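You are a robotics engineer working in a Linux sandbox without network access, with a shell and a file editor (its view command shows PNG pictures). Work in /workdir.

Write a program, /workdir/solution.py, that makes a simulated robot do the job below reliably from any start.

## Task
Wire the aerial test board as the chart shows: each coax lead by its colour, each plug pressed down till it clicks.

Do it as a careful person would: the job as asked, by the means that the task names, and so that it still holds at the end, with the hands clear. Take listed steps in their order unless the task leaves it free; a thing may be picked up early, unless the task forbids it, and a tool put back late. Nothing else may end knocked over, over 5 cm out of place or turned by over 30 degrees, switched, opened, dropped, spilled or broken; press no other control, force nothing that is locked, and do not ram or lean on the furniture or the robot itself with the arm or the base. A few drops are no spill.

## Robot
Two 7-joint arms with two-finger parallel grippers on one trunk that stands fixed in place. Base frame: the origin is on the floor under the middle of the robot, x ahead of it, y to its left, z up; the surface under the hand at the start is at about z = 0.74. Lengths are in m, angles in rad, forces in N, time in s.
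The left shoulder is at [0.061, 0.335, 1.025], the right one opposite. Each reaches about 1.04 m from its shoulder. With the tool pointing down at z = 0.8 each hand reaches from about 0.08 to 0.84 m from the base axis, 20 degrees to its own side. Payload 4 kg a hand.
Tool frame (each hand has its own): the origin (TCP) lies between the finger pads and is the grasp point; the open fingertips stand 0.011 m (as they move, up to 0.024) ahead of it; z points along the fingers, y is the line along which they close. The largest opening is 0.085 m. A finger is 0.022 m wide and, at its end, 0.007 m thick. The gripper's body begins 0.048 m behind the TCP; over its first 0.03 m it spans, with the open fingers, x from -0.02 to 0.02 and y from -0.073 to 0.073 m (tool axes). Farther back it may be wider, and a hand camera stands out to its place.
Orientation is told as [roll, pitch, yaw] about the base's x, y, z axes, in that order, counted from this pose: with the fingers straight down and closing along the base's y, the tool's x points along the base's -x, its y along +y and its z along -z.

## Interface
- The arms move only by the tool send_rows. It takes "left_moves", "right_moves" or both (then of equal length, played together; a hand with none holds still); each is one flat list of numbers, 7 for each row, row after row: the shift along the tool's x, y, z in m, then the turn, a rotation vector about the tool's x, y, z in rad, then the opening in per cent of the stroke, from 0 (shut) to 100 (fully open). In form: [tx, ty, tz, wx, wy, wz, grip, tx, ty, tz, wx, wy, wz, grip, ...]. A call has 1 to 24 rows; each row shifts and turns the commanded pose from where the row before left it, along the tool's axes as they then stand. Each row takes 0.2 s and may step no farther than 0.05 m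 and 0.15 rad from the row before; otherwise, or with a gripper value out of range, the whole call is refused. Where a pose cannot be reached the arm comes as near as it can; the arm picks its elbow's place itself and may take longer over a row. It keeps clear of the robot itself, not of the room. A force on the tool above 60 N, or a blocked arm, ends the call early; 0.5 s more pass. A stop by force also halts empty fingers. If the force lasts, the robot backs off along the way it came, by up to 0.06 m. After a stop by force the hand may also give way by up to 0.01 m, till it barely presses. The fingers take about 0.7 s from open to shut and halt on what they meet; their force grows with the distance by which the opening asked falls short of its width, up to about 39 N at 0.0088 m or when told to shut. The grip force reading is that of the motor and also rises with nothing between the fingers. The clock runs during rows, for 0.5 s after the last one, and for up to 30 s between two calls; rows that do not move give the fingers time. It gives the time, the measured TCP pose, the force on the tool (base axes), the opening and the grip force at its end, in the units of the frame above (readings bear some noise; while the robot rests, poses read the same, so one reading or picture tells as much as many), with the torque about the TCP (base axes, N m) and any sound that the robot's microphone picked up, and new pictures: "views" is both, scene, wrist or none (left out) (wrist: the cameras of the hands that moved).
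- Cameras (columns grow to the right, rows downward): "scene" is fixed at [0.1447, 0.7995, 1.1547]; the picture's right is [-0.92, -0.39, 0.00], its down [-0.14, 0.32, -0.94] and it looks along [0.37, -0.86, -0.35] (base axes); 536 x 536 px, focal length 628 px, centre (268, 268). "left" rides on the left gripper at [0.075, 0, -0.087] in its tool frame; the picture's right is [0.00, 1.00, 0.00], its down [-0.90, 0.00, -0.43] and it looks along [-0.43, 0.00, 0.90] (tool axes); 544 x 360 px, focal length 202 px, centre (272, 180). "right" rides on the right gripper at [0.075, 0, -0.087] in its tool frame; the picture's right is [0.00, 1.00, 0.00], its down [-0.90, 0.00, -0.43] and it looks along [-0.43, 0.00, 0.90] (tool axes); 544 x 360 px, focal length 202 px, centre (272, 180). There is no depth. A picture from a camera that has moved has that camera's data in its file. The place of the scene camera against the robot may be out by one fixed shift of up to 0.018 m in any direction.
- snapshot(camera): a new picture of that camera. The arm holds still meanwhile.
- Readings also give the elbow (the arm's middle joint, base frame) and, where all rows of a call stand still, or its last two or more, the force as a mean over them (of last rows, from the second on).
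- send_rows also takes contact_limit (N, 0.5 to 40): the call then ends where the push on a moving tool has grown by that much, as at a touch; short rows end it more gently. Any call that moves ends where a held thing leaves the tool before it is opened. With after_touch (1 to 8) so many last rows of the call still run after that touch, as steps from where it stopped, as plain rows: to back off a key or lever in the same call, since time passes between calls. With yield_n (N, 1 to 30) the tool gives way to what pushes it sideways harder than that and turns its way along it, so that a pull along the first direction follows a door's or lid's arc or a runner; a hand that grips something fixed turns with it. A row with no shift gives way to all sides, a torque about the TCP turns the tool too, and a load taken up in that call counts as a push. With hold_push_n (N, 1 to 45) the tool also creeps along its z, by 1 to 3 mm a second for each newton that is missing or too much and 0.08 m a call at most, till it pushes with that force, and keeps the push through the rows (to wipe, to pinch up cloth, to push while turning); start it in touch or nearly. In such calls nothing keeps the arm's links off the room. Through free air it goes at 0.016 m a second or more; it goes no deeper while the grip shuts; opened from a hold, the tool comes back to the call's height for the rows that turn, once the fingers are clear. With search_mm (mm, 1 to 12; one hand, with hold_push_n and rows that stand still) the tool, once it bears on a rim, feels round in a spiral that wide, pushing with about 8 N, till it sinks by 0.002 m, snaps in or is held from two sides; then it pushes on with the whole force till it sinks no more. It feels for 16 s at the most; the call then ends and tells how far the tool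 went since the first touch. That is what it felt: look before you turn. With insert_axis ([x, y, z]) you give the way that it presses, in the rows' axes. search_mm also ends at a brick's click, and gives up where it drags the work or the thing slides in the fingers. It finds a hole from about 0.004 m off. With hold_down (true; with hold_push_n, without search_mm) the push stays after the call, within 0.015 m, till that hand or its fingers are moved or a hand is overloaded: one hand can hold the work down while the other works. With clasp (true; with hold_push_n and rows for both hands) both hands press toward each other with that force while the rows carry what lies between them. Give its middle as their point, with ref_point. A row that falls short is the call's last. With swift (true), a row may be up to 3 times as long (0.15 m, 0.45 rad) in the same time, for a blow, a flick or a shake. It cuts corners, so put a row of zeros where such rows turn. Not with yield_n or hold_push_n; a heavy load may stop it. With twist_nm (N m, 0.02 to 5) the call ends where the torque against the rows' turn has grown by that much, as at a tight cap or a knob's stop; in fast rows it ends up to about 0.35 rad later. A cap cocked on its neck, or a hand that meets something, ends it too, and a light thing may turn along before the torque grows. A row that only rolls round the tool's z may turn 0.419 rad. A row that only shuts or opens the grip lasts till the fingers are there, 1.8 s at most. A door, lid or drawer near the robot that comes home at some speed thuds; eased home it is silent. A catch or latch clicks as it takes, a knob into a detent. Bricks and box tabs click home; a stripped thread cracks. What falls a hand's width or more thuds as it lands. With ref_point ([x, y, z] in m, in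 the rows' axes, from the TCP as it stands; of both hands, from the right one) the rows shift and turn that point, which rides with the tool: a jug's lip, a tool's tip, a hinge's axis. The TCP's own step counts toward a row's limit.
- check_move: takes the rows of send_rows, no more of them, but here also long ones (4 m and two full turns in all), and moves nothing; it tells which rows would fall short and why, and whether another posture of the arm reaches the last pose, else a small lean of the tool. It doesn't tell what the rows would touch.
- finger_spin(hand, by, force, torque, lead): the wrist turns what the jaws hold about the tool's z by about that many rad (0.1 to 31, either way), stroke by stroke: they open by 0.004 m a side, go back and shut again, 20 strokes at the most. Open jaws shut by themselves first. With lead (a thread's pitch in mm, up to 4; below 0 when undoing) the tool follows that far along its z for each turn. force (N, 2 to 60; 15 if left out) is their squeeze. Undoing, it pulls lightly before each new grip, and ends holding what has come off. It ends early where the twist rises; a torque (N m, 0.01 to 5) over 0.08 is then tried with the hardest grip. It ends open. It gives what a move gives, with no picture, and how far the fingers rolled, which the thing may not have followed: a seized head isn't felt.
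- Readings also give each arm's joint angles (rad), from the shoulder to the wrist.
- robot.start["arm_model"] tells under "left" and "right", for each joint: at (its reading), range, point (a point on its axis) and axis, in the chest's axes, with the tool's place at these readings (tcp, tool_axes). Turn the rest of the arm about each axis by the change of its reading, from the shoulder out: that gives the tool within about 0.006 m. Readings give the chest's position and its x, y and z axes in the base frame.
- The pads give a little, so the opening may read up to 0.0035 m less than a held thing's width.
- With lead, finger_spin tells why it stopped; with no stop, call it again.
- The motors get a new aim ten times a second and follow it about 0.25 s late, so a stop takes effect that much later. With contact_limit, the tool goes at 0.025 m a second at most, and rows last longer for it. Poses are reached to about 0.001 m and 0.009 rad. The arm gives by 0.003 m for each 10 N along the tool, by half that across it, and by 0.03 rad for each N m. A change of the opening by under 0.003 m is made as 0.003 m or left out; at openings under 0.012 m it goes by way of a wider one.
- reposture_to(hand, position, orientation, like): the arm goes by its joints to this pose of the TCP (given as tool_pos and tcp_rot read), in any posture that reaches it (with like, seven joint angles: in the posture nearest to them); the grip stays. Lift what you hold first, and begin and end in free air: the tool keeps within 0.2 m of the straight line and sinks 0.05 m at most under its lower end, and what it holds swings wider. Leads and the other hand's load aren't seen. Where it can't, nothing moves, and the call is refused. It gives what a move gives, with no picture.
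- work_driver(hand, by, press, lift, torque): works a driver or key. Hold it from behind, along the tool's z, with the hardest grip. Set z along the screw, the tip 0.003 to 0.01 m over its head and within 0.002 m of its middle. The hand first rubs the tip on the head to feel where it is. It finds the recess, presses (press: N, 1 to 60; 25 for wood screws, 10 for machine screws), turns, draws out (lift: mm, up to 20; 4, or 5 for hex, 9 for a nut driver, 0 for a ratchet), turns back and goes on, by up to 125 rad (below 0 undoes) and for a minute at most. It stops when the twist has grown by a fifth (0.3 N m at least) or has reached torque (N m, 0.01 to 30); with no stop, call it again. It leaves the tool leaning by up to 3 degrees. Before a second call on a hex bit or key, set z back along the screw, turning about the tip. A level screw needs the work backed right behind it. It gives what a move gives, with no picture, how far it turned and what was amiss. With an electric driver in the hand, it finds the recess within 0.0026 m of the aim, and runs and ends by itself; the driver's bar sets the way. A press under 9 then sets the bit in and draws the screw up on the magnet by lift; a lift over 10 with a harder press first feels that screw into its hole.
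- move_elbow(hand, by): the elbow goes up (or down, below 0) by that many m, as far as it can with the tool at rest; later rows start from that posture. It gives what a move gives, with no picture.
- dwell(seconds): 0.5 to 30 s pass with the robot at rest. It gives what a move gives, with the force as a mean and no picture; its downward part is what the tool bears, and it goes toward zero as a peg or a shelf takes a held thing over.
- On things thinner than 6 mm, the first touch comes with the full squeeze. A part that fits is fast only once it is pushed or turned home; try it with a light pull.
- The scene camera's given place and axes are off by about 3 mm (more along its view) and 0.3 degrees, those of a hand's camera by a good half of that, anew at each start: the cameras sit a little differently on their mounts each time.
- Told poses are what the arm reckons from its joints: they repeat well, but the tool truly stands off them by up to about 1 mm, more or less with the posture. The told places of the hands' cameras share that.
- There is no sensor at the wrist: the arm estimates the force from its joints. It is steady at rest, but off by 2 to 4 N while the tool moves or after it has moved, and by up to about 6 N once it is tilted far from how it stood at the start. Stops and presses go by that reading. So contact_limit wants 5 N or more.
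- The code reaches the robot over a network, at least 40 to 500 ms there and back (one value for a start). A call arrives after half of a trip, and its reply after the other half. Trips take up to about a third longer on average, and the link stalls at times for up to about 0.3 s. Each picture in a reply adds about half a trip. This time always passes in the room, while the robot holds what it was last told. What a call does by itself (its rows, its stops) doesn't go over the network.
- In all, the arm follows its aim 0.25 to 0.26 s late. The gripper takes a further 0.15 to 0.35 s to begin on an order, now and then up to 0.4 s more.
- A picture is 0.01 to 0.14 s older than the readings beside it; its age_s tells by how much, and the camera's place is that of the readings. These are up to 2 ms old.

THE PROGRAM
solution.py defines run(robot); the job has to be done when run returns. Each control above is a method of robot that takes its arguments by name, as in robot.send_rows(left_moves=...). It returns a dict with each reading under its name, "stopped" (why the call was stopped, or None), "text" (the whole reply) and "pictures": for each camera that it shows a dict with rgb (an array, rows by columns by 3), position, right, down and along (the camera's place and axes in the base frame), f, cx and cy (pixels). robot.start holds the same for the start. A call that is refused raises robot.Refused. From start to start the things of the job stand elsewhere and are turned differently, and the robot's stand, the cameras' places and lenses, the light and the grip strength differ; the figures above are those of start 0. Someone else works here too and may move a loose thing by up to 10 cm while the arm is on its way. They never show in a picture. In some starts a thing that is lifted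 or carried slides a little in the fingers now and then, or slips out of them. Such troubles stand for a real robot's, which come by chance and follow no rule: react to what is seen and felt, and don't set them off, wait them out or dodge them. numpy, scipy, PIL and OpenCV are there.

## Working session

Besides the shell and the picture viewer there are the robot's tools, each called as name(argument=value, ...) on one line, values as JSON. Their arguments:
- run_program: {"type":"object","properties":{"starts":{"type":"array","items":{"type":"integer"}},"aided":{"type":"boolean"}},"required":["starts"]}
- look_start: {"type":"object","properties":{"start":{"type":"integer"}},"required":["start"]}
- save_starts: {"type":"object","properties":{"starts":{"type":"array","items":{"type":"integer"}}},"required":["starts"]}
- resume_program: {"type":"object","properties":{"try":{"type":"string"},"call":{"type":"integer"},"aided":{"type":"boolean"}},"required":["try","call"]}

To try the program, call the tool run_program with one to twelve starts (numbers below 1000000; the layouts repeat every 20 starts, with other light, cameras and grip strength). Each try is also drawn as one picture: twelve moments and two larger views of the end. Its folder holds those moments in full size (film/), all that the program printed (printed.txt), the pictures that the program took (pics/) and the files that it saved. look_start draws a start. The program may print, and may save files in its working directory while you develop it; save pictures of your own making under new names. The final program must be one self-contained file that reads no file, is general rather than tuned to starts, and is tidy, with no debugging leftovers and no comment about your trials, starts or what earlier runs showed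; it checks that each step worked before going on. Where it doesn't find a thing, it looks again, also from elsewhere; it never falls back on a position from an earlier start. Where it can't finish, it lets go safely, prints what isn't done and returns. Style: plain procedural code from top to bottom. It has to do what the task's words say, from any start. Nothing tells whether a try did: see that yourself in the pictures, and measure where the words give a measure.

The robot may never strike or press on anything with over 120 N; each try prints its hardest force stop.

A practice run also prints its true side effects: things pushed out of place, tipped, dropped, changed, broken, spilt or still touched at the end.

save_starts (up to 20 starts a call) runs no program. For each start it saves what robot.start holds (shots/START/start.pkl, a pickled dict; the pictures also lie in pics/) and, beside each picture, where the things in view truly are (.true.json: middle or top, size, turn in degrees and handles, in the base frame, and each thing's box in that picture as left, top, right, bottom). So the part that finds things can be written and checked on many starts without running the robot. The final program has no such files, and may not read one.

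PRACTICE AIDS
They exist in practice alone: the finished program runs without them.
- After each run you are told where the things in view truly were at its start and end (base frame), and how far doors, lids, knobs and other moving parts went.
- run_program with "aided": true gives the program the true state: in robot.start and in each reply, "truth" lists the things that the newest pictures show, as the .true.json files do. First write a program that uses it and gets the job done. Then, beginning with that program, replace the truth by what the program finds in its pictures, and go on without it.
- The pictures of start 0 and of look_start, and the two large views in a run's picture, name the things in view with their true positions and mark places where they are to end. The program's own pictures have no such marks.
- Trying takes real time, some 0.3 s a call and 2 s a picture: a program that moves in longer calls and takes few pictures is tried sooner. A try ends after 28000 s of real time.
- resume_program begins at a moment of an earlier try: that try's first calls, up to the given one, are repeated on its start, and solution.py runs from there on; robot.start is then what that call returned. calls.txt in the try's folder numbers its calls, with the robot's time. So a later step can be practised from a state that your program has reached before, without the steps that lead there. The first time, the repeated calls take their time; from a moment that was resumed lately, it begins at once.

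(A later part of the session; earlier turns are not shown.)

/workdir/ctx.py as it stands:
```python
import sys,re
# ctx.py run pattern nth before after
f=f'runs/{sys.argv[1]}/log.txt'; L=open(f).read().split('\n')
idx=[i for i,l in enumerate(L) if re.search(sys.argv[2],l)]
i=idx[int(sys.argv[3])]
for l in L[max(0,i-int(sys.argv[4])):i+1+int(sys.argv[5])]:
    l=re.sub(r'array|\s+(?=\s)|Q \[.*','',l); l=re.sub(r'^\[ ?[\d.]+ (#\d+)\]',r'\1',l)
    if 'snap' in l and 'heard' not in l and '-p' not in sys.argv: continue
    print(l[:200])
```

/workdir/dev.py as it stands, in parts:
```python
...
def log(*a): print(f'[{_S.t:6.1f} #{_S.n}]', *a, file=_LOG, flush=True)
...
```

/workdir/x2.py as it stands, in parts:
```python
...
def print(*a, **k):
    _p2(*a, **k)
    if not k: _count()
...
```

```bash
cd /workdir && cat > t_8.py <<'E'
import glob,re,sys
for f in sorted(glob.glob(f'runs/{sys.argv[1]}*/log.txt')):
    out={}
    for b in open(f).read().split('TRIAL ')[1:]:
        s=''
        for l in b.split('\n'):
            if 'FEEL_' in l: s+='F'
            elif (m:=re.search(r'PUSH (\S+)',l)): s+='%.0f,'%-float(m[1])
            elif 'ROCK_' in l: s+='R'
            elif 'FAIL' in l or 'LOST' in l: s+=l[l.index('#'):]
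        out.setdefault(b.split()[0],[]).append(s.rstrip(','))
    print(f)
    for k in sorted(out): print('  ',k,' '.join(out[k]))
E
python3 t_8.py 031; F='s/stopped in row.*/STOP/; s/send [lr] //; s/ G [0-9.]*//'; for r in 35 37; do python3 ctx.py 031_start$r "LOST|FAIL" 0 11 0 | cut -c1-150 | sed "$F"; done;  python3 ctx.py 031_start23 "LOST|FAIL" 0 32 0 | cut -c1-150 | sed "$F"
```

```text
runs/031_start23/log.txt
   -0.002 F7,7,12
   -0.0035 19
   -0.005 F18 F16,#92] FAIL the plug does not sit rightly in the fingers
runs/031_start31/log.txt
   -0.002 13 12 F11 F11 F11 8,12 F11 F13,F12,15,14,17,R#289] FAIL neck
   -0.0035 F12 12 F13 13 F13 F12
   -0.005 12 F14 F14 6,6,13 F11 F11,12,16
runs/031_start34/log.txt
   -0.002 11 6,6,10 10 11 11 10 F11 F11 F11 11 11 F11 10 11
   -0.0035 F11 F11 10 10 11 10 F11 10 F11 F11 11 F6,7,12
   -0.005 10 11 F12 7,7,11 F11 F11 11 10 F12 F12
runs/031_start35/log.txt
   -0.002 F13 F17 F13 16
   -0.0035 F7,7,12 11 F17 F18 16 8,9,15 17,#284] LOST
   -0.005 17,R F12 17 7,16,R 6,6,6,R 6,8,15 10 16,R
runs/031_start37/log.txt
   -0.002 10 F12 10 F11 11
   -0.0035 F12 F11 F11 F7,11 F11 F6,7,12 11,#180] LOST
runs/031_start39/log.txt
   -0.002 F11 10 10 5,6,6,R F11 10 11 F13 10 11
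   -0.0035 11 10 10 10 11 10 F11 10 6,6,10 11 10 12 10
   -0.005 10,10,12 F12 F11 10 F6,7,14 11 10 10 6,6,6,R 6,6,8,R 10 F16 F12
#276 INHAND off [-0.7 0.1 0.9] dip 88 want 90
#277 [0.4832, 0.0859, 0.842] [ 0. -45. 30.] F [1.7, 1.0, 1.6] gap 0.0148 
#278 [0.4828, 0.0856, 0.8315] [ 0. -45. 30.] F [1.8, 2.2, 1.8] gap 0.0148 STOP
#279 repo l [0.4818, 0.0849, 0.8316] [ -0. -45. 30.] F [5.2, 3.6, 0.2] gap 0.0148 
#280 [0.4822, 0.0851, 0.8194] [ -1. -46. 31.] F [1.3, 3.8, 22.8] gap 0.0148 heard: snap 
#280 PUSH -16.7
#280 PRESSED off [-0.9 -0.9 -6.7] 
#281 [0.4822, 0.0851, 0.8194] [ -1. -46. 31.] F [1.7, 1.5, 1.6] gap 0.0255 
#282 repo l [0.4825, 0.0857, 0.826] [ 0. -47. 30.] F [1.5, 2.3, -0.6] gap 0.0255 
#283 [0.4826, 0.0856, 0.8258] [ 0. -47. 30.] F [0.8, 1.8, 0.2] gap 0.0148 
#284 [0.4824, 0.0861, 0.853] [ 0. -47. 30.] F [0.9, 3.7, 0.2] gap 0.0 heard: pop | STOP
#284 LOST
#172 INHAND off [ 0.5 0.6 -0.4] dip 88 want 90
#173 [0.5336, 0.0394, 0.8415] [ 0. -45. 15.] F [2.3, -2.4, 2.9] gap 0.0148 
#174 [0.534, 0.0399, 0.8312] [ 0. -45. 15.] F [2.1, -1.8, 1.9] gap 0.0148 STOP
#175 repo l [0.5339, 0.0399, 0.8313] [ -0. -45. 15.] F [9.0, -3.5, -0.3] gap 0.0148 
#176 [0.5336, 0.0395, 0.8254] [ -0. -47. 16.] F [0.8, -1.8, 2.2] gap 0.0148 heard: snap | STOP
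#176 PUSH -10.7
#176 PRESSED off [-0. -0.2 -0.7] 
#177 [0.5336, 0.0395, 0.8254] [ -0. -47. 16.] F [0.8, -1.5, 1.8] gap 0.0263 
#178 repo l [0.5345, 0.0393, 0.8254] [ -0. -46. 15.] F [0.4, -1.4, 2.6] gap 0.0263 
#179 [0.5346, 0.0397, 0.8257] [ -0. -46. 15.] F [0.7, -1.6, 2.0] gap 0.0148 
#180 [0.534, 0.0399, 0.8544] [ -0. -46. 15.] F [2.2, 0.2, 0.4] gap 0.0 heard: pop | STOP
#180 LOST
#73 OTHER [0.554 0.249 0.757] rel [ 0.099 0.131 -0.0967] yaw -253.0 dip 35
#73 INHAND off [-1.2 0.3 0.8] dip 88 want 90
#74 [0.5341, 0.0869, 0.8423] [ -0. -45. 30.] F [-2.1, -0.8, 1.4] gap 0.0149 
#75 [0.5341, 0.0871, 0.834] [ -0. -45. 30.] F [-2.2, -2.9, 2.3] gap 0.0149 STOP
#75 FEEL_ {'hold_push_n': 9, 'search_mm': 3}
#76 [0.5335, 0.0869, 0.8279] [ -1. -45. 32.] F [-1.5, -8.0, 7.7] gap 0.0149 the left tool went since the first touch: [-0.0007, -0.0001,
#77 repo l [0.5314, 0.0857, 0.8285] [ -0. -45. 30.] F [0.9, -0.9, 2.2] gap 0.0149 
#78 [0.532, 0.0853, 0.8186] [ -1. -46. 31.] F [-1.1, 1.1, 20.2] gap 0.0149 heard: snap 
#78 PUSH -17.5
#78 PRESSED off [-1.9 -1.5 -7.5] 
#79 [0.532, 0.0853, 0.8186] [ -1. -46. 31.] F [-2.2, -0.5, 2.4] gap 0.026 
#80 repo l [0.533, 0.0863, 0.8269] [ 0. -42. 30.] F [-2.5, -2.1, 0.7] gap 0.026 
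#81 [0.5332, 0.0863, 0.8269] [ 0. -42. 30.] F [-1.2, -2.6, 1.2] gap 0.0149 
#82 [0.5334, 0.086, 0.8547] [ 0. -42. 30.] F [-2.4, -2.9, 0.7] gap 0.0149 heard: pop 
#82 TRIAL -0.005
#83 repo l [0.5338, 0.0866, 0.854] [ 0. -45. 30.] F [-1.4, -1.7, 0.4] gap 0.0149 
#84 shift yellow [0.5496 0.0958 0.84 ] [0.001 0.8457]
#84 SLIDE 1.0
#84 OTHER [0.554 0.249 0.757] rel [ 0.0989 0.1304 -0.097 ] yaw -253.0 dip 35
#84 INHAND off [-0.9 -0.5 0.9] dip 85 want 90
#85 [0.5338, 0.0868, 0.8421] [ 0. -45. 30.] F [-3.7, -3.1, -0.9] gap 0.0149 
#86 [0.5338, 0.0865, 0.8355] [ 0. -45. 30.] F [-0.7, -1.2, 2.1] gap 0.0149 STOP
#86 FEEL_ {'hold_push_n': 9, 'search_mm': 3}
#87 [0.531, 0.0818, 0.8274] [ 1. -46. 31.] F [0.5, 6.0, 5.8] gap 0.0152 the left tool went since the first touch: [-0.0028, -0.0047, -0.
#88 repo l [0.5304, 0.0831, 0.8282] [ 0. -45. 30.] F [1.6, -0.7, 2.0] gap 0.0152 
#89 [0.5299, 0.083, 0.8203] [ -0. -46. 31.] F [-2.0, -0.5, 22.1] gap 0.0149 
#89 PUSH -15.8
#90 [0.5285, 0.0824, 0.8289] [ 0. -45. 30.] F [-2.0, -0.9, 1.4] gap 0.0149 
#91 repo l [0.5334, 0.0871, 0.8545] [ 0. -45. 30.] F [-1.9, -1.7, 1.9] gap 0.0149 
#92 shift yellow [0.5492 0.0963 0.8404] [-0.01 0.8629]
#92 FAIL the plug does not sit rightly in the fingers
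```

```bash
cd /workdir && sed -i 's/^PUSH_OFFSETS = .*/PUSH_OFFSETS = (-0.002, 0.0015, -0.0055)  # ahead of the hand/' src/a_head.py; cat > c.sh <<'E'
#!/bin/bash
# c.sh run from to [grep-filter]
awk -v a=$2 -v b=$3 '{ if (match($0,/#[0-9]+\]/)) n=substr($0,RSTART+1,RLENGTH-2)+0; if (n>=a && n<=b) print }' /workdir/runs/$1/log.txt | grep -E "${4:-.}" | grep -v "snap [a-z]* pic [0-9]* \[\]" | sed -E 's/^\[ *[0-9.]+ (#[0-9]+)\]/\1/; s/ Q \[.*//; s/stopped in row [0-9]+ \([a-z ]*\): the force on the tool changed[^|]*/STOP/; s/send ([lr]) /\1 /; s/ G [0-9.]*//; s/array//g; s/ +/ /g; s/-0\. /0 /g' | cut -c1-${W:-170}
E
chmod +x c.sh; ./c.sh 029_start30 193 360 "FOUND|PLAN|SIGHT|INHAND|OTHER|PRINT|shift|REFUSED"
```

```text
#200 FOUND yellow [0.577 0.2107 0.7523] yaw 100 dip 19 score 0.89 ERR [0 0.7 -2.7] dyaw -61 truedip 29
#200 FOUND yellow [0.6573 0.1333 0.766 ] yaw -63 dip 65 score 0.61 ERR [ 80.3 -76.7 11. ] dyaw 136 truedip 29
#200 PLAN right earth block IN tilt 0 cost 2.0 lean 45 gyaw -80 yaw -45 gap 0.032 land None plug [0.577 0.2107 0.7523] sense 1 bend 90 top [ 0.469 -0.0403]
#208 SIGHT [0.5747 0.209 0.7491] yaw 97 dip 7 score 0.87 ERR [-0.3 2. -4.9] dyaw -117 truedip 25
#214 INHAND off [-10.6 1.4 -6.7] dip -1 want 7
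#214 OTHER [0.6 0.045 0.812] rel [0.1553 0.0044 0.0029] yaw -152.0 dip 90
#220 shift yellow [ 0.4693 -0.0395 0.8184] [-0.0125 0.8788]
#230 PRINT yellow lead: the plug does not sit rightly in the fingers
#239 FOUND yellow [0.6683 0.0895 0.757 ] yaw 18 dip 19 score 0.82 ERR [-3.7 0.5 1. ] dyaw 148 truedip 31
#249 FOUND none yellow [(([0.672, 0.089, 0.756]), -130.0, 31), (([0.6 , 0.045, 0.812]), -152.0, 90)]
#249 PLAN left source OUT tilt -0.4 cost 2.9 lean 45 gyaw 15 yaw 45 gap 0.032 land [0.455 0.243] plug [0.599 0.0448 0.812 ] sense 0 bend 105 top [0.599 0.0448]
#257 OTHER [0.675 0.089 0.76 ] rel [ 0.1032 0.0228 -0.1066] yaw -122.0 dip 46
#257 INHAND off [-0.3 -0.1 1.1] dip 90 want 90
#265 shift yellow [0.5985 0.0443 0.839 ] [0.001 0.8538]
#265 OTHER [0.543 0.144 0.755] rel [ 0.05 0.1096 -0.0981] yaw -56.0 dip 29
#265 INHAND off [-0.6 0.1 0.6] dip 90 want 90
#279 FOUND yellow [0.5424 0.1444 0.7545] yaw 128 dip 25 score 0.83 ERR [-0.6 0.4 0.5] dyaw -176 truedip 26
#279 FOUND yellow [0.5684 0.1017 0.7962] yaw -22 dip 38 score 0.62 ERR [ 25.4 -42.3 42.2] dyaw 34 truedip 26
#279 PLAN right earth block IN tilt 0 cost 4.7 lean 45 gyaw 158 yaw 300 gap 0.032 land None plug [0.5684 0.1017 0.7962] sense 1 bend -90 top [ 0.469 -0.0403]
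#289 PRINT yellow lead: the plug no longer lies where it was seen
#297 FOUND yellow [0.5426 0.1435 0.7526] yaw 126 dip 12 score 0.80 ERR [-0.4 -0.5 -1.4] dyaw -178 truedip 26
#297 FOUND yellow [0.5521 0.13 0.7548] yaw 125 dip 14 score 0.72 ERR [ 9.1 -14. 0.8] dyaw -179 truedip 26
#297 PLAN right earth block IN tilt 0 cost 9.5 lean 31 gyaw -55 yaw -15 gap 0.023 land None plug [0.5521 0.13 0.7548] sense 1 bend 90 top [ 0.469 -0.0403]
#308 PRINT yellow lead: the plug no longer lies where it was seen
#316 FOUND yellow [0.534 0.1632 0.7499] yaw 130 dip 10 score 0.83 ERR [-1. 0.2 -1.1] dyaw 176 truedip 18
#316 FOUND yellow [0.5329 0.1647 0.7631] yaw 142 dip 60 score 0.71 ERR [-2.1 1.7 12.1] dyaw -172 truedip 18
#316 PLAN left source OUT tilt -0.4 cost 7.3 lean 45 gyaw 45 yaw 15 gap 0.032 land [0.599 0.2898] plug [0.599 0.0448 0.812 ] sense 0 bend 105 top [0.599 0.0448]
#324 OTHER [0.533 0.164 0.753] rel [ 0.0557 0.1307 -0.113 ] yaw -49.0 dip 24
#324 INHAND off [-0.6 0.4 0.6] dip 89 want 90
#331 shift yellow [0.5991 0.0445 0.84 ] [0.0025 0.8335]
#331 OTHER [0.601 0.163 0.754] rel [ 0.0511 0.1138 -0.1001] yaw -85.0 dip 26
#331 INHAND off [-0.7 0.2 0.7] dip 89 want 90
#345 FOUND yellow [0.5998 0.1636 0.7531] yaw 98 dip 15 score 0.83 ERR [-1.2 0.6 -0.9] dyaw -177 truedip 25
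#345 PLAN left earth block IN tilt 0 cost 9.3 lean 38 gyaw -82 yaw 45 gap 0.023 land None plug [0.5998 0.1636 0.7531] sense 1 bend 90 top [ 0.469 -0.0403]
#353 SIGHT [0.601 0.1679 0.756 ] yaw 95 dip 18 score 0.82 ERR [-1. -5.1 4. ] dyaw 179 truedip 18
```

```bash
cd /workdir; ls; wc -l src/*.py; cat build.sh; cat src/a_head.py
```

```text
a.txt
b.txt
ba.py
boards.pkl
build.sh
c.sh
core.py
cs.pkl
ctx.py
dev.py
ds.py
e1.py
e2.py
ed.py
lib0.py
log.txt
off.py
pic.py
pics
pp.py
runs
shots
sm.py
solution.py
src
src_011
src_017
src_023
src_027
start0
t_8.py
t_F.py
t_a.py
t_arm.py
t_ch.py
t_col.py
t_f2.py
t_f3.py
t_fit.py
t_hand.py
t_hand2.py
t_ins.py
t_ins2.py
t_land.py
t_mv.py
t_no.py
t_none.py
t_p2.py
t_p3.py
t_p4.py
t_plan.py
t_s.py
t_see.py
t_sh.py
t_shape.py
t_sl.py
t_spot.py
t_why.py
t_y.py
v
vw.py
x1.py
x2.py
x3.py
x4.py
x5.py
x6.py
x7.py
x8.py
  165 src/a_head.py
  335 src/b_see.py
  333 src/c_arm.py
  696 src/d_job.py
 1529 total
#!/bin/bash
# build.sh [dev files...] -> solution.py
cd /workdir; cat src/a_head.py src/b_see.py src/c_arm.py src/d_job.py > core.py; cat core.py "$@" > solution.py; python3 -c "import ast;ast.parse(open('/workdir/solution.py').read())"
"""Wire the aerial test board as its chart shows.

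The hand cameras find the board, the chart and the plugs.  A plug that lies flat is taken
with the hand leaning over its cord, so that a quarter turn of the wrist stands it upright.
The first plug of a lead goes in while the second is laid on a free part of the table, from
where it is fetched in turn.  A plug counts as home only when its click has been heard.

Lengths are in m and angles in rad.  A pose is a pair: position, matrix of the tool's axes.
A stance is a pose without roll, as an array: x, y, z, pitch, yaw.  A posture is seven joint
angles.  A step that does not work raises RuntimeError, and the lead is then tried afresh.
"""
from itertools import product
from types import SimpleNamespace

import cv2
import numpy as np
from scipy.optimize import least_squares, linear_sum_assignment
from scipy.spatial.distance import cdist
from scipy.spatial.transform import Rotation

HANDS = ("left", "right")
AHEAD, LEFT, UP = np.eye(3)
TABLE, CEILING = 0.74, 1.6

# The board in its own frame: u runs back from the front row of sockets, v to the left of its
# middle, and heights count from the table.
SOCKETS = {
    "amplifier IN": (0.0, 0.149, 0.044), "amplifier OUT": (0.0, 0.103, 0.044),
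    "earth block IN": (0.0, 0.045, 0.036), "earth block OUT": (0.0, -0.001, 0.036),
    "splitter IN": (0.0, -0.0575, 0.040), "splitter OUT 1": (0.0, -0.1035, 0.040),
    "splitter OUT 2": (0.0, -0.1495, 0.040), "source OUT": (0.13, 0.130, 0.058),
    "meter A": (0.13, -0.0075, 0.058), "meter B": (0.13, -0.0575, 0.058),
}
BOXES = {  # u from, u to, v from, v to, height
    "plate": (-0.06, 0.19, -0.185, 0.185, 0.012), "source": (0.09, 0.17, 0.05, 0.16, 0.050),
    "meter": (0.09, 0.17, -0.159, 0.02, 0.050), "amplifier": (-0.032, 0.032, 0.082, 0.17, 0.036),
    "earth block": (-0.032, 0.032, -0.017, 0.062, 0.028), "splitter": (-0.032, 0.032, -0.17, -0.037, 0.032),
}
BOARD_PATCHES = (  # colour, u from, u to, v from, v to, height
    ("orange", 0.093, 0.167, -0.085, 0.017, 0.05), ("orange", 0.093, 0.099, -0.156, -0.09, 0.05),
    ("azure", 0.093, 0.167, 0.053, 0.157, 0.05), ("wood", 0.05, 0.075, -0.18, 0.18, 0.012),
    ("wood", -0.057, -0.045, -0.18, 0.18, 0.012), ("plain", -0.09, -0.066, -0.18, 0.18, 0.0),
    ("plain", -0.028, 0.028, -0.165, -0.04, 0.032), ("plain", -0.028, 0.028, 0.085, 0.165, 0.036),
)
# The bench that the board is screwed to, in the board's frame.
FRONT_EDGE, BACK_WALL, RIGHT_WALL, LEFT_EDGE = -0.171, 0.5, -0.585, 0.65

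# The chart: s runs up the leaning sheet and w to the left of its middle.
CHART_LEAN, CHART_LENGTH, CHART_HALF_WIDTH = np.radians(30), 0.308, 0.212
CHART_PATCHES = (  # colour, s from, s to, w from, w to
    ("orange", 0.173, 0.232, -0.169, 0.018), ("azure", 0.173, 0.232, 0.058, 0.171),
    ("plain", 0.24, 0.265, -0.2, 0.2), ("plain", 0.045, 0.062, -0.2, 0.2),
    ("plain", 0.17, 0.235, 0.025, 0.051), ("plain", 0.17, 0.235, 0.178, 0.205),
    ("plain", 0.17, 0.235, -0.205, -0.176), ("plain", 0.164, 0.166, -0.17, 0.13),
)

# A plug, measured back from its tip, as (from, to, radius): the metal pin, then the coloured parts.
PLUG_PARTS = ((0, 0.010, 0.0047), (0.010, 0.037, 0.0075), (0.037, 0.0395, 0.0058), (0.0395, 0.044, 0.0043),
              (0.044, 0.049, 0.0034), (0.049, 0.056, 0.0025))
PLUG_RADIUS, PLUG_MIDDLE, PLUG_LENGTH, PIN_LENGTH = 0.0075, 0.024, 0.048, 0.010
SHOULDER = 0.016  # behind the plug's middle
NECK_HEIGHT, CATCH = 0.037, 0.005  # over its socket and over its seat, for a plug that stands in it unclicked
PUSH_OFFSETS = (-0.002, 0.0015, -0.0055)  # ahead of the hand
SWAYS = ((-0.004, 0), (0.005, 0), (0.004, 0.002), (-0.005, 0.002), (-0.004, -0.002), (0.005, -0.002))  # ahead and aside
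GRIP_BACK, GRIP_DEPTH = 0.029, 0.0063  # the pads' lowest corner: behind the tip and under the axis
LEANS = np.radians([45, 38, 31])  # of the hand, from square to the plug toward its cord
SLIGHT_LEANS = np.radians([20, 8, -4])  # these serve only to move a plug to a better place
YAWS, BEARINGS = np.radians(np.arange(-135, 136, 15)), np.radians(np.arange(0, 360, 6))
HANG_HEIGHT, HANG_AHEAD, HANG_ASIDE = 0.30, 0.09, 0.045  # a hanging plug's tip: under and ahead of the upright hand, and toward the bend
LANDING_RADIUS, RESTING_RADII = 0.245, (0.105, 0.135, 0.17)  # from the first socket: where the second plug is set down, and where the cord draws it
HOVER = 0.08  # how far before its grip the hand takes a close look at a plug
STEEP = np.radians(55)  # a plug that dips more than this is gripped from any side
HUES = {"red": (-15, 17), "yellow": (41, 70), "green": (95, 165), "blue": (217, 248), "purple": (258, 330)}

# What the open fingers hide in a hand's picture: the outline's left half, in pixels.
FINGER_OUTLINE = ((0, 360), (0, 325), (60, 270), (118, 255), (148, 228), (164, 202), (209, 202),
                  (208, 248), (192, 288), (205, 303), (272, 303), (272, 360))

# The hand behind its pads, as balls in the tool frame: x, y, z, radius.
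HAND_BALLS = np.array([(x, side * y, z, radius) for x, y, z, radius in (
    (0, 0.026, -0.024, 0.017), (0, 0.038, -0.046, 0.02), (0, 0.05, -0.068, 0.022), (0, 0, -0.085, 0.04),
    (0, 0, -0.125, 0.04), (0.085, 0, -0.1, 0.023), (-0.04, 0.015, -0.103, 0.024), (0.063, 0.027, -0.161, 0.029),
    (0, 0, -0.18, 0.05), (0, 0, -0.24, 0.05), (0, 0, -0.31, 0.055)) for side in ((1, -1) if y else (1,))])
FINGER_CORNER, CAMERA = np.array([-0.011, 0.0, 0.0238]), np.array([0.075, 0.0, -0.087])
STROKE = 0.085
TRUNK_BALLS = np.array([(-0.03, 0, z, 0.05) for z in np.arange(0.78, 1.6, 0.08)]
                       + [(0.06, y, z, 0.055) for y in (0.33, -0.33) for z in np.arange(0.78, 1.04, 0.06)])
REST = {"left": np.array([0.28, 0.40, 1.17, 0, 0]), "right": np.array([0.28, -0.36, 1.17, 0, 0])}


# ---------------------------------------------------------------- geometry

def unit(vector):
    return vector / np.linalg.norm(vector, axis=-1, keepdims=True)


def heading(angle):
    return np.array([np.cos(angle), np.sin(angle), 0.0])


def bearing(vector):
    return np.arctan2(vector[1], vector[0])


def wrap(angle):
    return (angle + np.pi) % (2 * np.pi) - np.pi


def turned(axis, angle):
    """Rotation matrices about a unit axis, for one angle or an array of them."""
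    return Rotation.from_rotvec(np.multiply.outer(angle, axis)).as_matrix()


def turn_between(axes, other):
    """The rotation vector, in the first set of axes, that leads to the second."""
    return Rotation.from_matrix(axes.T @ other).as_rotvec()


def tool_axes(roll, pitch, yaw):
    return Rotation.from_euler("xyz", [roll, pitch, yaw]).as_matrix() @ np.diag([-1.0, 1.0, -1.0])


def tool_angles(axes):
    return Rotation.from_matrix(axes @ np.diag([-1.0, 1.0, -1.0])).as_euler("xyz")


def to_base(stand, points):
    """Points of a thing that stands on the table at (x, y, yaw), in the base frame."""
    return np.asarray(points) @ turned(UP, stand[2]).T + [stand[0], stand[1], TABLE]


def from_base(stand, points):
    return (np.asarray(points) - [stand[0], stand[1], TABLE]) @ turned(UP, stand[2])


def on_sheet(s, w):
    """A point of the chart's sheet in the chart's frame."""
    return np.stack([s * np.sin(CHART_LEAN), w, s * np.cos(CHART_LEAN)], -1)


def socket_top(job, name):
    return to_base(job.board, SOCKETS[name])


def seated_middle(job, name):
    return socket_top(job, name) + (PLUG_MIDDLE - PIN_LENGTH) * UP


def pose_of(stance):
    return stance[:3], tool_axes(0, *stance[3:])


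def shifted(stance, shift):
    return stance + np.r_[shift, 0, 0]


def route(corners, step=0.03):
    """Stances at even steps along the straight ways from corner to corner."""
    stances = [corners[0]]
    for start, end in zip(corners, corners[1:]):
        length = max(np.linalg.norm(end[:3] - start[:3]), 0.2 * np.linalg.norm(end[3:] - start[3:]))
        stances += list(np.linspace(start, end, 2 + int(length / step))[1:])
    return np.array(stances)
```

```bash
cd /workdir; cat src/b_see.py
```

```text
# ---------------------------------------------------------------- pictures

def ramp(value, low, high):
    return np.clip((value - low) / (high - low), 0, 1)


def develop(picture):
    """A hand's picture, white-balanced and split into hue, saturation and brightness."""
    rgb = picture["rgb"].astype(np.float32) / 255
    height, width = rgb.shape[:2]
    clear = np.ones((height, width), np.uint8)
    outline = np.array(FINGER_OUTLINE, np.int32)
    cv2.fillPoly(clear, [outline], 0)
    cv2.fillPoly(clear, [outline * [-1, 1] + [width, 0]], 0)
    brightest, dullest = rgb.max(2), rgb.min(2)
    grey = (dullest > 0.78 * brightest) & (brightest > 0.25) & (brightest < 0.9) & (clear > 0)
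    if grey.sum() > 2000:
        cast = np.median(rgb[grey] / rgb[grey].mean(1, keepdims=True), 0)
        balanced = rgb / cast.astype(np.float32)
        rgb = np.where(rgb > 0.98, balanced.max(2, keepdims=True), balanced)
    hue, saturation, brightness = cv2.split(cv2.cvtColor(cv2.GaussianBlur(rgb, (0, 0), 0.5), cv2.COLOR_RGB2HSV))
    hue -= (hue < 75) * 14.5 * (brightness - 0.65)  # the camera makes bright warm colours yellower
    axes = np.stack([picture["right"], picture["down"], picture["along"]], 1)
    return SimpleNamespace(hue=hue, saturation=saturation, brightness=brightness, grey=rgb.mean(2),
                           clear=clear.astype(np.float32), eye=np.array(picture["position"]), axes=axes,
                           f=picture["f"], centre=np.array([picture["cx"], picture["cy"]]) - 0.5)


def remounted(view, mount):
    """The view with its camera shifted and turned by the six numbers of a mounting error."""
    place = {"eye": view.eye + view.axes @ mount[:3], "axes": view.axes @ Rotation.from_rotvec(mount[3:]).as_matrix()}
    return SimpleNamespace(**{**vars(view), **place})


def project(view, points):
    local = (points - view.eye) @ view.axes
    return view.centre + view.f * local[..., :2] / np.maximum(local[..., 2:], 1e-3)


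def rays(view, pixels):
    flat = (pixels - view.centre) / view.f
    return unit(np.concatenate([flat, np.ones_like(flat[..., :1])], -1) @ view.axes.T)


def at_height(view, pixels, height):
    way = rays(view, pixels)
    return view.eye + way * (height - view.eye[2]) / np.minimum(way[..., 2:], -1e-3)


def sample(image, view, points):
    """The image's values where the points appear in it, and zero outside."""
    column, row = np.moveaxis(np.rint(np.clip(project(view, points), -1, 1e4)).astype(int), -1, 0)
    return np.pad(image, 1)[np.minimum(row + 1, image.shape[0] + 1), np.minimum(column + 1, image.shape[1] + 1)]


def lead_mask(view, colour):
    """How surely each pixel has a lead's colour, from 0 to 1.  A glare with the colour on both sides counts as that colour."""
    low, high = HUES[colour]
    hue = (view.hue - (low + high) / 2 + 180) % 360 - 180
    strength = view.saturation * (1 + ramp(view.brightness, 0.85, 0.95))
    mask = ramp((high - low) / 2 - np.abs(hue), -1.5, 1.5) * ramp(strength, 0.15, 0.4) * ramp(view.brightness, 0.05, 0.1)
    bridged = cv2.morphologyEx(mask, cv2.MORPH_CLOSE, np.ones((13, 13), np.uint8))
    return np.where((view.brightness > 0.97) & (view.saturation < 0.2), bridged, mask)


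def surface_masks(view):
    """The pixels that may belong to each of the surfaces that the board and the chart are known by."""
    warm = (view.hue > 15) & (view.hue < 46)
    return {"orange": warm & (view.saturation > 0.6), "wood": warm & (view.saturation > 0.22) & (view.saturation < 0.7),
            "azure": (view.hue > 190) & (view.hue < 220) & (view.saturation > 0.3), "plain": view.saturation < 0.25}


def patch_points(patch, step):
    """A grid over a patch given as (colour, from, to, from, to, ...)."""
    first, second = (np.linspace(low, high, 2 + int((high - low) / step)) for low, high in (patch[1:3], patch[3:5]))
    return [grid.ravel() for grid in np.meshgrid(first, second)]


def match_stand(views, pattern, middle, reach):
    """The stand (x, y, yaw) within reach of the middle at which a pattern of (colour, points)
    agrees best with the views, and that agreement, 1 at the most."""
    masks = [surface_masks(view) for view in views]
    best, steps = np.array(middle, float), np.array([0.012, 0.012, 0.09])
    for spans in (np.array(reach), steps * 2.01, steps * 0.67):
        xs, ys, yaws = (best[k] + steps[k] * np.arange(-(spans[k] // steps[k]), spans[k] // steps[k] + 1) for k in range(3))
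        shifts = np.stack([grid.ravel() for grid in np.meshgrid(xs, ys, [0.0])], -1)
        scores = np.zeros((len(yaws), len(shifts)))
        for row, yaw in zip(scores, yaws):
            for colour, points in pattern:
                where = to_base((0, 0, yaw), points) + shifts[:, None]
                seen = sum(sample(view.clear, view, where).mean(1) for view in views)
                agree = sum(sample(view.clear * mask[colour], view, where).mean(1) for view, mask in zip(views, masks))
                row += np.log(agree / np.maximum(seen, 0.5) + 0.05) * (1 if colour in ("orange", "azure") else 0.4)
        row, column = np.unravel_index(scores.argmax(), scores.shape)
        best, steps = np.array([*shifts[column, :2], yaws[row]]), steps / 3
    weight = sum(1 if colour in ("orange", "azure") else 0.4 for colour, _ in pattern)
    return best, np.exp(scores.max() / weight) - 0.05


def match_board(views):
    pattern = []
    for patch in BOARD_PATCHES:
        u, v = patch_points(patch, 0.025)
        pattern.append((patch[0], np.stack([u, v, np.full_like(u, patch[5])], -1)))
    return match_stand(views, pattern, (0.45, 0.0, 0.0), (0.2, 0.3, 0.4))


def match_chart(views, middle, reach):
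    pattern = [(patch[0], on_sheet(*patch_points(patch, 0.02))) for patch in CHART_PATCHES]
    return match_stand(views, pattern, middle, reach)


def socket_pixel(view, top):
    """Where the dark disc in a bright ring that tops a socket appears, near the given point; or None."""
    step, half, slack = 0.00025, 26, 32
    line = np.arange(-half - slack, half + slack + 1) * step
    grid = top + np.stack(np.meshgrid(line, line, [0.0]), -1)[:, :, 0]
    if sample(view.clear, view, grid[slack:-slack, slack:-slack]).min() == 0:
        return None
    pixels = project(view, grid).astype(np.float32)
    radius = np.hypot(*np.meshgrid(line[slack:-slack], line[slack:-slack])).astype(np.float32)
    patch = cv2.remap(view.grey, pixels[..., 0], pixels[..., 1], cv2.INTER_CUBIC)
    fit = np.nan_to_num(cv2.matchTemplate(patch, ramp(radius, 0.0042, 0.0052), cv2.TM_CCOEFF_NORMED,
                                          mask=np.float32(radius < 0.0062)), posinf=0)
    row, column = np.unravel_index(fit.argmax(), fit.shape)
    return pixels[row + half, column + half] if fit.max() > 0.8 else None


def fit_board(board, views):
    """Refine the board's stand and both cameras' mounting errors on the sockets in (hand, view) pairs.

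    Returns the stand, the errors and how many sightings of each hand agree with them."""
    guess = np.r_[board, np.zeros(12)]
    for _ in range(2):
        sightings = []
        for hand, view in views:
            first = 3 + 6 * HANDS.index(hand)
            for place in SOCKETS.values():
                pixel = socket_pixel(remounted(view, guess[first:first + 6]), to_base(guess[:3], place))
                if pixel is not None:
                    sightings.append((first, view, place, pixel))

        def misses(x):
            gaps = [project(remounted(view, x[first:first + 6]), to_base(x[:3], place)) - pixel
                    for first, view, place, pixel in sightings]
            return np.concatenate(gaps + [0.4 * x[3:] / np.tile([0.002] * 3 + [0.003] * 3, 2)])

        guess = least_squares(misses, guess, loss="cauchy", f_scale=0.7, x_scale=0.001).x
    close = np.hypot(*misses(guess)[:-12].reshape(-1, 2).T) < 1.2
    counts = [sum(ok and seen[0] == first for ok, seen in zip(close, sightings)) for first in (3, 9)]
    return guess[:3], dict(zip(HANDS, guess[3:].reshape(2, 6))), dict(zip(HANDS, counts))


def read_wiring(view, chart):
    """The two sockets that the chart marks in each colour, or None where it is not plain to read."""
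    names, colours = list(SOCKETS), list(HUES) * 2
    u, v, _ = np.array(list(SOCKETS.values())).T
    dots = np.stack([0.094 + 0.83 * u, 1.08 * v], -1)
    disc = np.array([(0, 0), (1, 0), (-1, 0), (0, 1), (0, -1), (0.7, 0.7), (0.7, -0.7), (-0.7, 0.7), (-0.7, -0.7)]) * 0.003
    masks = [lead_mask(view, colour) * view.clear for colour in colours]
    best, wiring = 0.6, None
    slips = np.linspace(-0.008, 0.008, 9)
    for slip in np.stack(np.meshgrid(slips, slips, [0, -0.03, 0.03]), -1).reshape(-1, 3):
        points = to_base(chart + slip, on_sheet(*np.moveaxis(dots[:, None] + disc, -1, 0)))
        shares = np.array([sample(mask, view, points).mean(1) for mask in masks])
        rows, columns = linear_sum_assignment(-shares)
        if shares[rows, columns].min() > best:
            best = shares[rows, columns].min()
            wiring = {colour: sorted(names[columns[row]] for row in rows if colours[row] == colour) for colour in HUES}
    return wiring


def plug_cover(middle, axis, eye, ways, blur, swell):
    """How far the coloured part of a plug, blurred and swollen by so much, covers each ray from the eye: 0 to 1."""
    offset = middle - eye
    cos = ways @ axis
    sin = np.sqrt(np.maximum(1 - cos ** 2, 1e-4))
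    beside = np.abs(np.cross(ways, axis) @ offset) / sin
    back = PLUG_MIDDLE - ((ways @ offset) * cos - offset @ axis) / sin ** 2
    start, end, radius = np.array(PLUG_PARTS).T[..., None]
    bulge = np.abs(cos) * np.sqrt(np.maximum(radius ** 2 - beside ** 2, 0))
    outside = np.maximum(beside - radius, np.maximum(start - back, back - end) * sin - bulge)
    outside = np.maximum(outside[1:].min(0), np.where(cos < 0, -outside[0], -1))
    return 0.5 - 0.5 * np.tanh((outside - swell) / blur)


def plug_axis(yaw, dip):
    return np.cos(dip) * heading(yaw) - np.sin(dip) * UP


def resting_height(dip):
    """The height of a plug's middle when it touches the table."""
    return TABLE + max((PLUG_MIDDLE - end) * np.sin(dip) + part[2] * abs(np.cos(dip)) for part in PLUG_PARTS[:2] for end in part[:2])


def plug_window(view, mask, middle):
    """The rays near a plug's middle that the fingers leave clear, the mask's values there and a pixel's size."""
    size = np.linalg.norm(middle - view.eye) / view.f
    span = np.arange(-int(0.045 / size), int(0.045 / size) + 1)
    pixels = np.stack(np.meshgrid(span, span), -1).reshape(-1, 2) + np.rint(project(view, middle)).astype(int)
    pixels = pixels[np.all((pixels >= 0) & (pixels < mask.shape[::-1]), 1)]
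    ways = rays(view, pixels)
    keep = (np.linalg.norm(np.cross(ways, middle - view.eye), axis=1) < 0.03) & (view.clear[pixels[:, 1], pixels[:, 0]] > 0)
    return ways[keep], mask[pixels[keep, 1], pixels[keep, 0]], size


def overlap(cover, near, mask):
    """The share that a plug's cover and the mask near it have in common."""
    return (cover * mask).sum() / (np.maximum(cover, mask * np.minimum(1, 2 * near)).sum() + 1e-6)


def plug_shift(view, colour, middle, axis):
    """How far toward its tip a plug stands from where it is expected, give or take a little sideways, and its score there.

    The shoulder makes half of the score, since it catches the light when the barrel is in the shade."""
    ways, mask, size = plug_window(view, lead_mask(view, colour), middle)
    across = unit(np.cross(axis, middle - view.eye))

    def score(offset):
        place = middle + offset[0] * axis + offset[1] * across
        layers = np.array([plug_cover(place, axis, view.eye, ways, blur, 0.2 * size) for blur in (0.55 * size, 0.004)] + [mask])
        shoulder = np.linalg.norm(np.cross(ways, place - SHOULDER * axis - view.eye), axis=1) < 0.0085
        return (overlap(*layers) + overlap(*layers[:, shoulder])) / 2

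    shift, aside = max(product(np.linspace(-0.014, 0.014, 15), np.linspace(-0.004, 0.004, 5)), key=score)
    best = max(product(shift + np.linspace(-0.002, 0.002, 9), aside + np.linspace(-0.001, 0.001, 3)), key=score)
    return best[0], score(best)


def fit_plug(views, masks, middle, starts):
    """Fit a plug to the masks near a point, trying each (yaw, dip) in starts.  Returns it, or None.

    The plug has a middle, an axis that points to its tip, and a score: its overlap with the masks."""
    windows = [(view.eye, *plug_window(view, mask, middle)) for view, mask in zip(views, masks)]
    if min(len(window[1]) for window in windows) < 50:
        return None

    def covers(x, blur):
        return [plug_cover(x[:3], plug_axis(*x[3:5]), eye, ways, max(blur, 0.55 * size), swell * size)
                for (eye, ways, _, size), swell in zip(windows, x[5:])]

    def misses(x, blur):
        sunk = max(0, resting_height(x[4]) - x[2])
        return np.concatenate([cover - window[2] for cover, window in zip(covers(x, blur), windows)]
                              + [[sunk * 10000], (x[5:] - 0.2) * (30 if blur else 3)])

    scale = [0.001] * 3 + [0.05] * 2 + [0.5] * len(views)
    rough = [least_squares(misses, np.r_[middle, start, [0.2] * len(views)], args=(0.002,), x_scale=scale, max_nfev=12)
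             for start in starts]
    fine = [least_squares(misses, fit.x, args=(0,), x_scale=scale, max_nfev=15)
            for fit in sorted(rough, key=lambda fit: fit.cost)[:2]]
    x = min(fine, key=lambda fit: fit.cost).x
    score = min(overlap(cover, near, window[2]) for cover, near, window in zip(covers(x, 0), covers(x, 0.004), windows))
    ends = x[:3] + np.outer([0.02, 0, -0.02], plug_axis(*x[3:5]))
    if min(sample(view.clear, view, ends).min() for view in views) == 0 or np.abs(x[5:]).max() > 1.5:
        return None
    if x[2] < TABLE + PLUG_RADIUS + 0.0015 and abs(x[4]) < 0.12:
        x[2], x[4] = TABLE + PLUG_RADIUS, 0
    return SimpleNamespace(middle=x[:3], axis=plug_axis(*x[3:5]), score=score, socket=None)


def over_board(job, view, pixels):
    """Which of the pixels show the board or lie in front of it."""
    over = np.zeros(len(pixels), bool)
    for u0, u1, v0, v1, top in BOXES.values():
        for height in (0, top / 2, top):
            u, v, _ = from_base(job.board, at_height(view, pixels, TABLE + height)).T
            over |= (u > u0 - 0.003) & (u < u1 + 0.003) & (v > v0 - 0.003) & (v < v1 + 0.003)
    return over


def bench_mask(job, view, colour):
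    """The lead's mask without the chart, the pale colours of the board and the floor, and what lies beyond the bench."""
    mask = lead_mask(view, colour) * view.clear
    pixels = np.stack([columns, rows], -1)
    u, v, _ = from_base(job.board, at_height(view, pixels, TABLE + 0.02)).T
    away = (u < FRONT_EDGE - 0.08) | (u > BACK_WALL) | (v < RIGHT_WALL) | (v > LEFT_EDGE)
    if colour in ("yellow", "blue"):
        away |= (over_board(job, view, pixels) | (u < FRONT_EDGE + 0.02)) & (view.saturation[rows, columns] < 0.45)
    for height in (0.03, 0.07, 0.11, 0.16, 0.22):
        x, y, z = from_base(job.chart, at_height(view, pixels, TABLE + height)).T
        away |= (x > z * np.tan(CHART_LEAN)) & (np.abs(y) < CHART_HALF_WIDTH - 0.015) & (view.eye[2] > TABLE + height)
    mask[rows[away], columns[away]] = 0
    return mask


def thickness(mask):
    """Each pixel's distance from the edge of the mask, with glints filled in."""
    solid = cv2.morphologyEx(np.uint8(mask > 0.5), cv2.MORPH_CLOSE, np.ones((2, 2), np.uint8))
    return cv2.distanceTransform(solid, cv2.DIST_L2, 5)


def find_plugs(job, views, colour):
    """The loose plugs of a colour that both views show, the clearest first."""
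    masks = [bench_mask(job, view, colour) for view in views]
    depths = [thickness(mask) for mask in masks]
    rows, columns = np.nonzero(depths[0] >= 2)
    pixels = np.stack([columns, rows], -1)
    points = np.concatenate([at_height(views[0], pixels, TABLE + height) for height in np.arange(PLUG_RADIUS, 0.1, 0.004)])
    radii = np.array([sample(depth, view, points) * ((points - view.eye) @ view.axes[:, 2]) / view.f
                      for view, depth in zip(views, depths)])
    likely = (radii.min(0) > 0.005) & (radii.max(0) < 0.0115)
    standing = [seated_middle(job, name) for name in job.seated & set(job.wiring[colour])]
    for middle in standing:
        likely &= np.linalg.norm(points - middle, axis=1) > 0.02
    points, merit = points[likely], (radii.min(0) - 0.03 * points[:, 2])[likely]
    plugs = []
    for _ in range(8):
        if len(points) == 0:
            break
        near = np.linalg.norm(points - points[merit.argmax()], axis=1) < 0.016
        level = near & (np.abs(points[:, 2] - points[merit.argmax(), 2]) < 0.001)
        middle = points[level].mean(0)
        yaw = bearing(np.linalg.svd(points[level] - middle, full_matrices=False)[2][0])
        plug = fit_plug(views, masks, middle, [(yaw + quarter * np.pi / 2, 0) for quarter in range(4)] + [(yaw, 0.8), (yaw + np.pi, 0.8)])
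        if (plug and plug.score > 0.6 and all(np.linalg.norm(plug.middle - other.middle) > 0.012 for other in plugs)
                and all(np.linalg.norm(plug.middle - other) > 0.035 for other in standing)):
            plugs.append(plug)
            near |= np.linalg.norm(np.cross(unit(points - views[0].eye), plug.middle - views[0].eye), axis=1) < 0.012
        points, merit = points[~near], merit[~near]
    return sorted(plugs, key=lambda plug: -plug.score)[:2]


def table_clutter(job, view, colour):
    """Points of a lead that lie on the table, as rows of x, y and the lead's thickness there."""
    depth = thickness(bench_mask(job, view, colour))
    rows, columns = np.nonzero(depth)
    pixels = np.stack([columns, rows], -1)
    points = at_height(view, pixels, TABLE + 0.005)
    widest = cv2.dilate(depth, np.ones((9, 9), np.uint8))[rows, columns]
    points[:, 2] = 2 * widest * ((points - view.eye) @ view.axes[:, 2]) / view.f
    return points[~over_board(job, view, pixels)]
```

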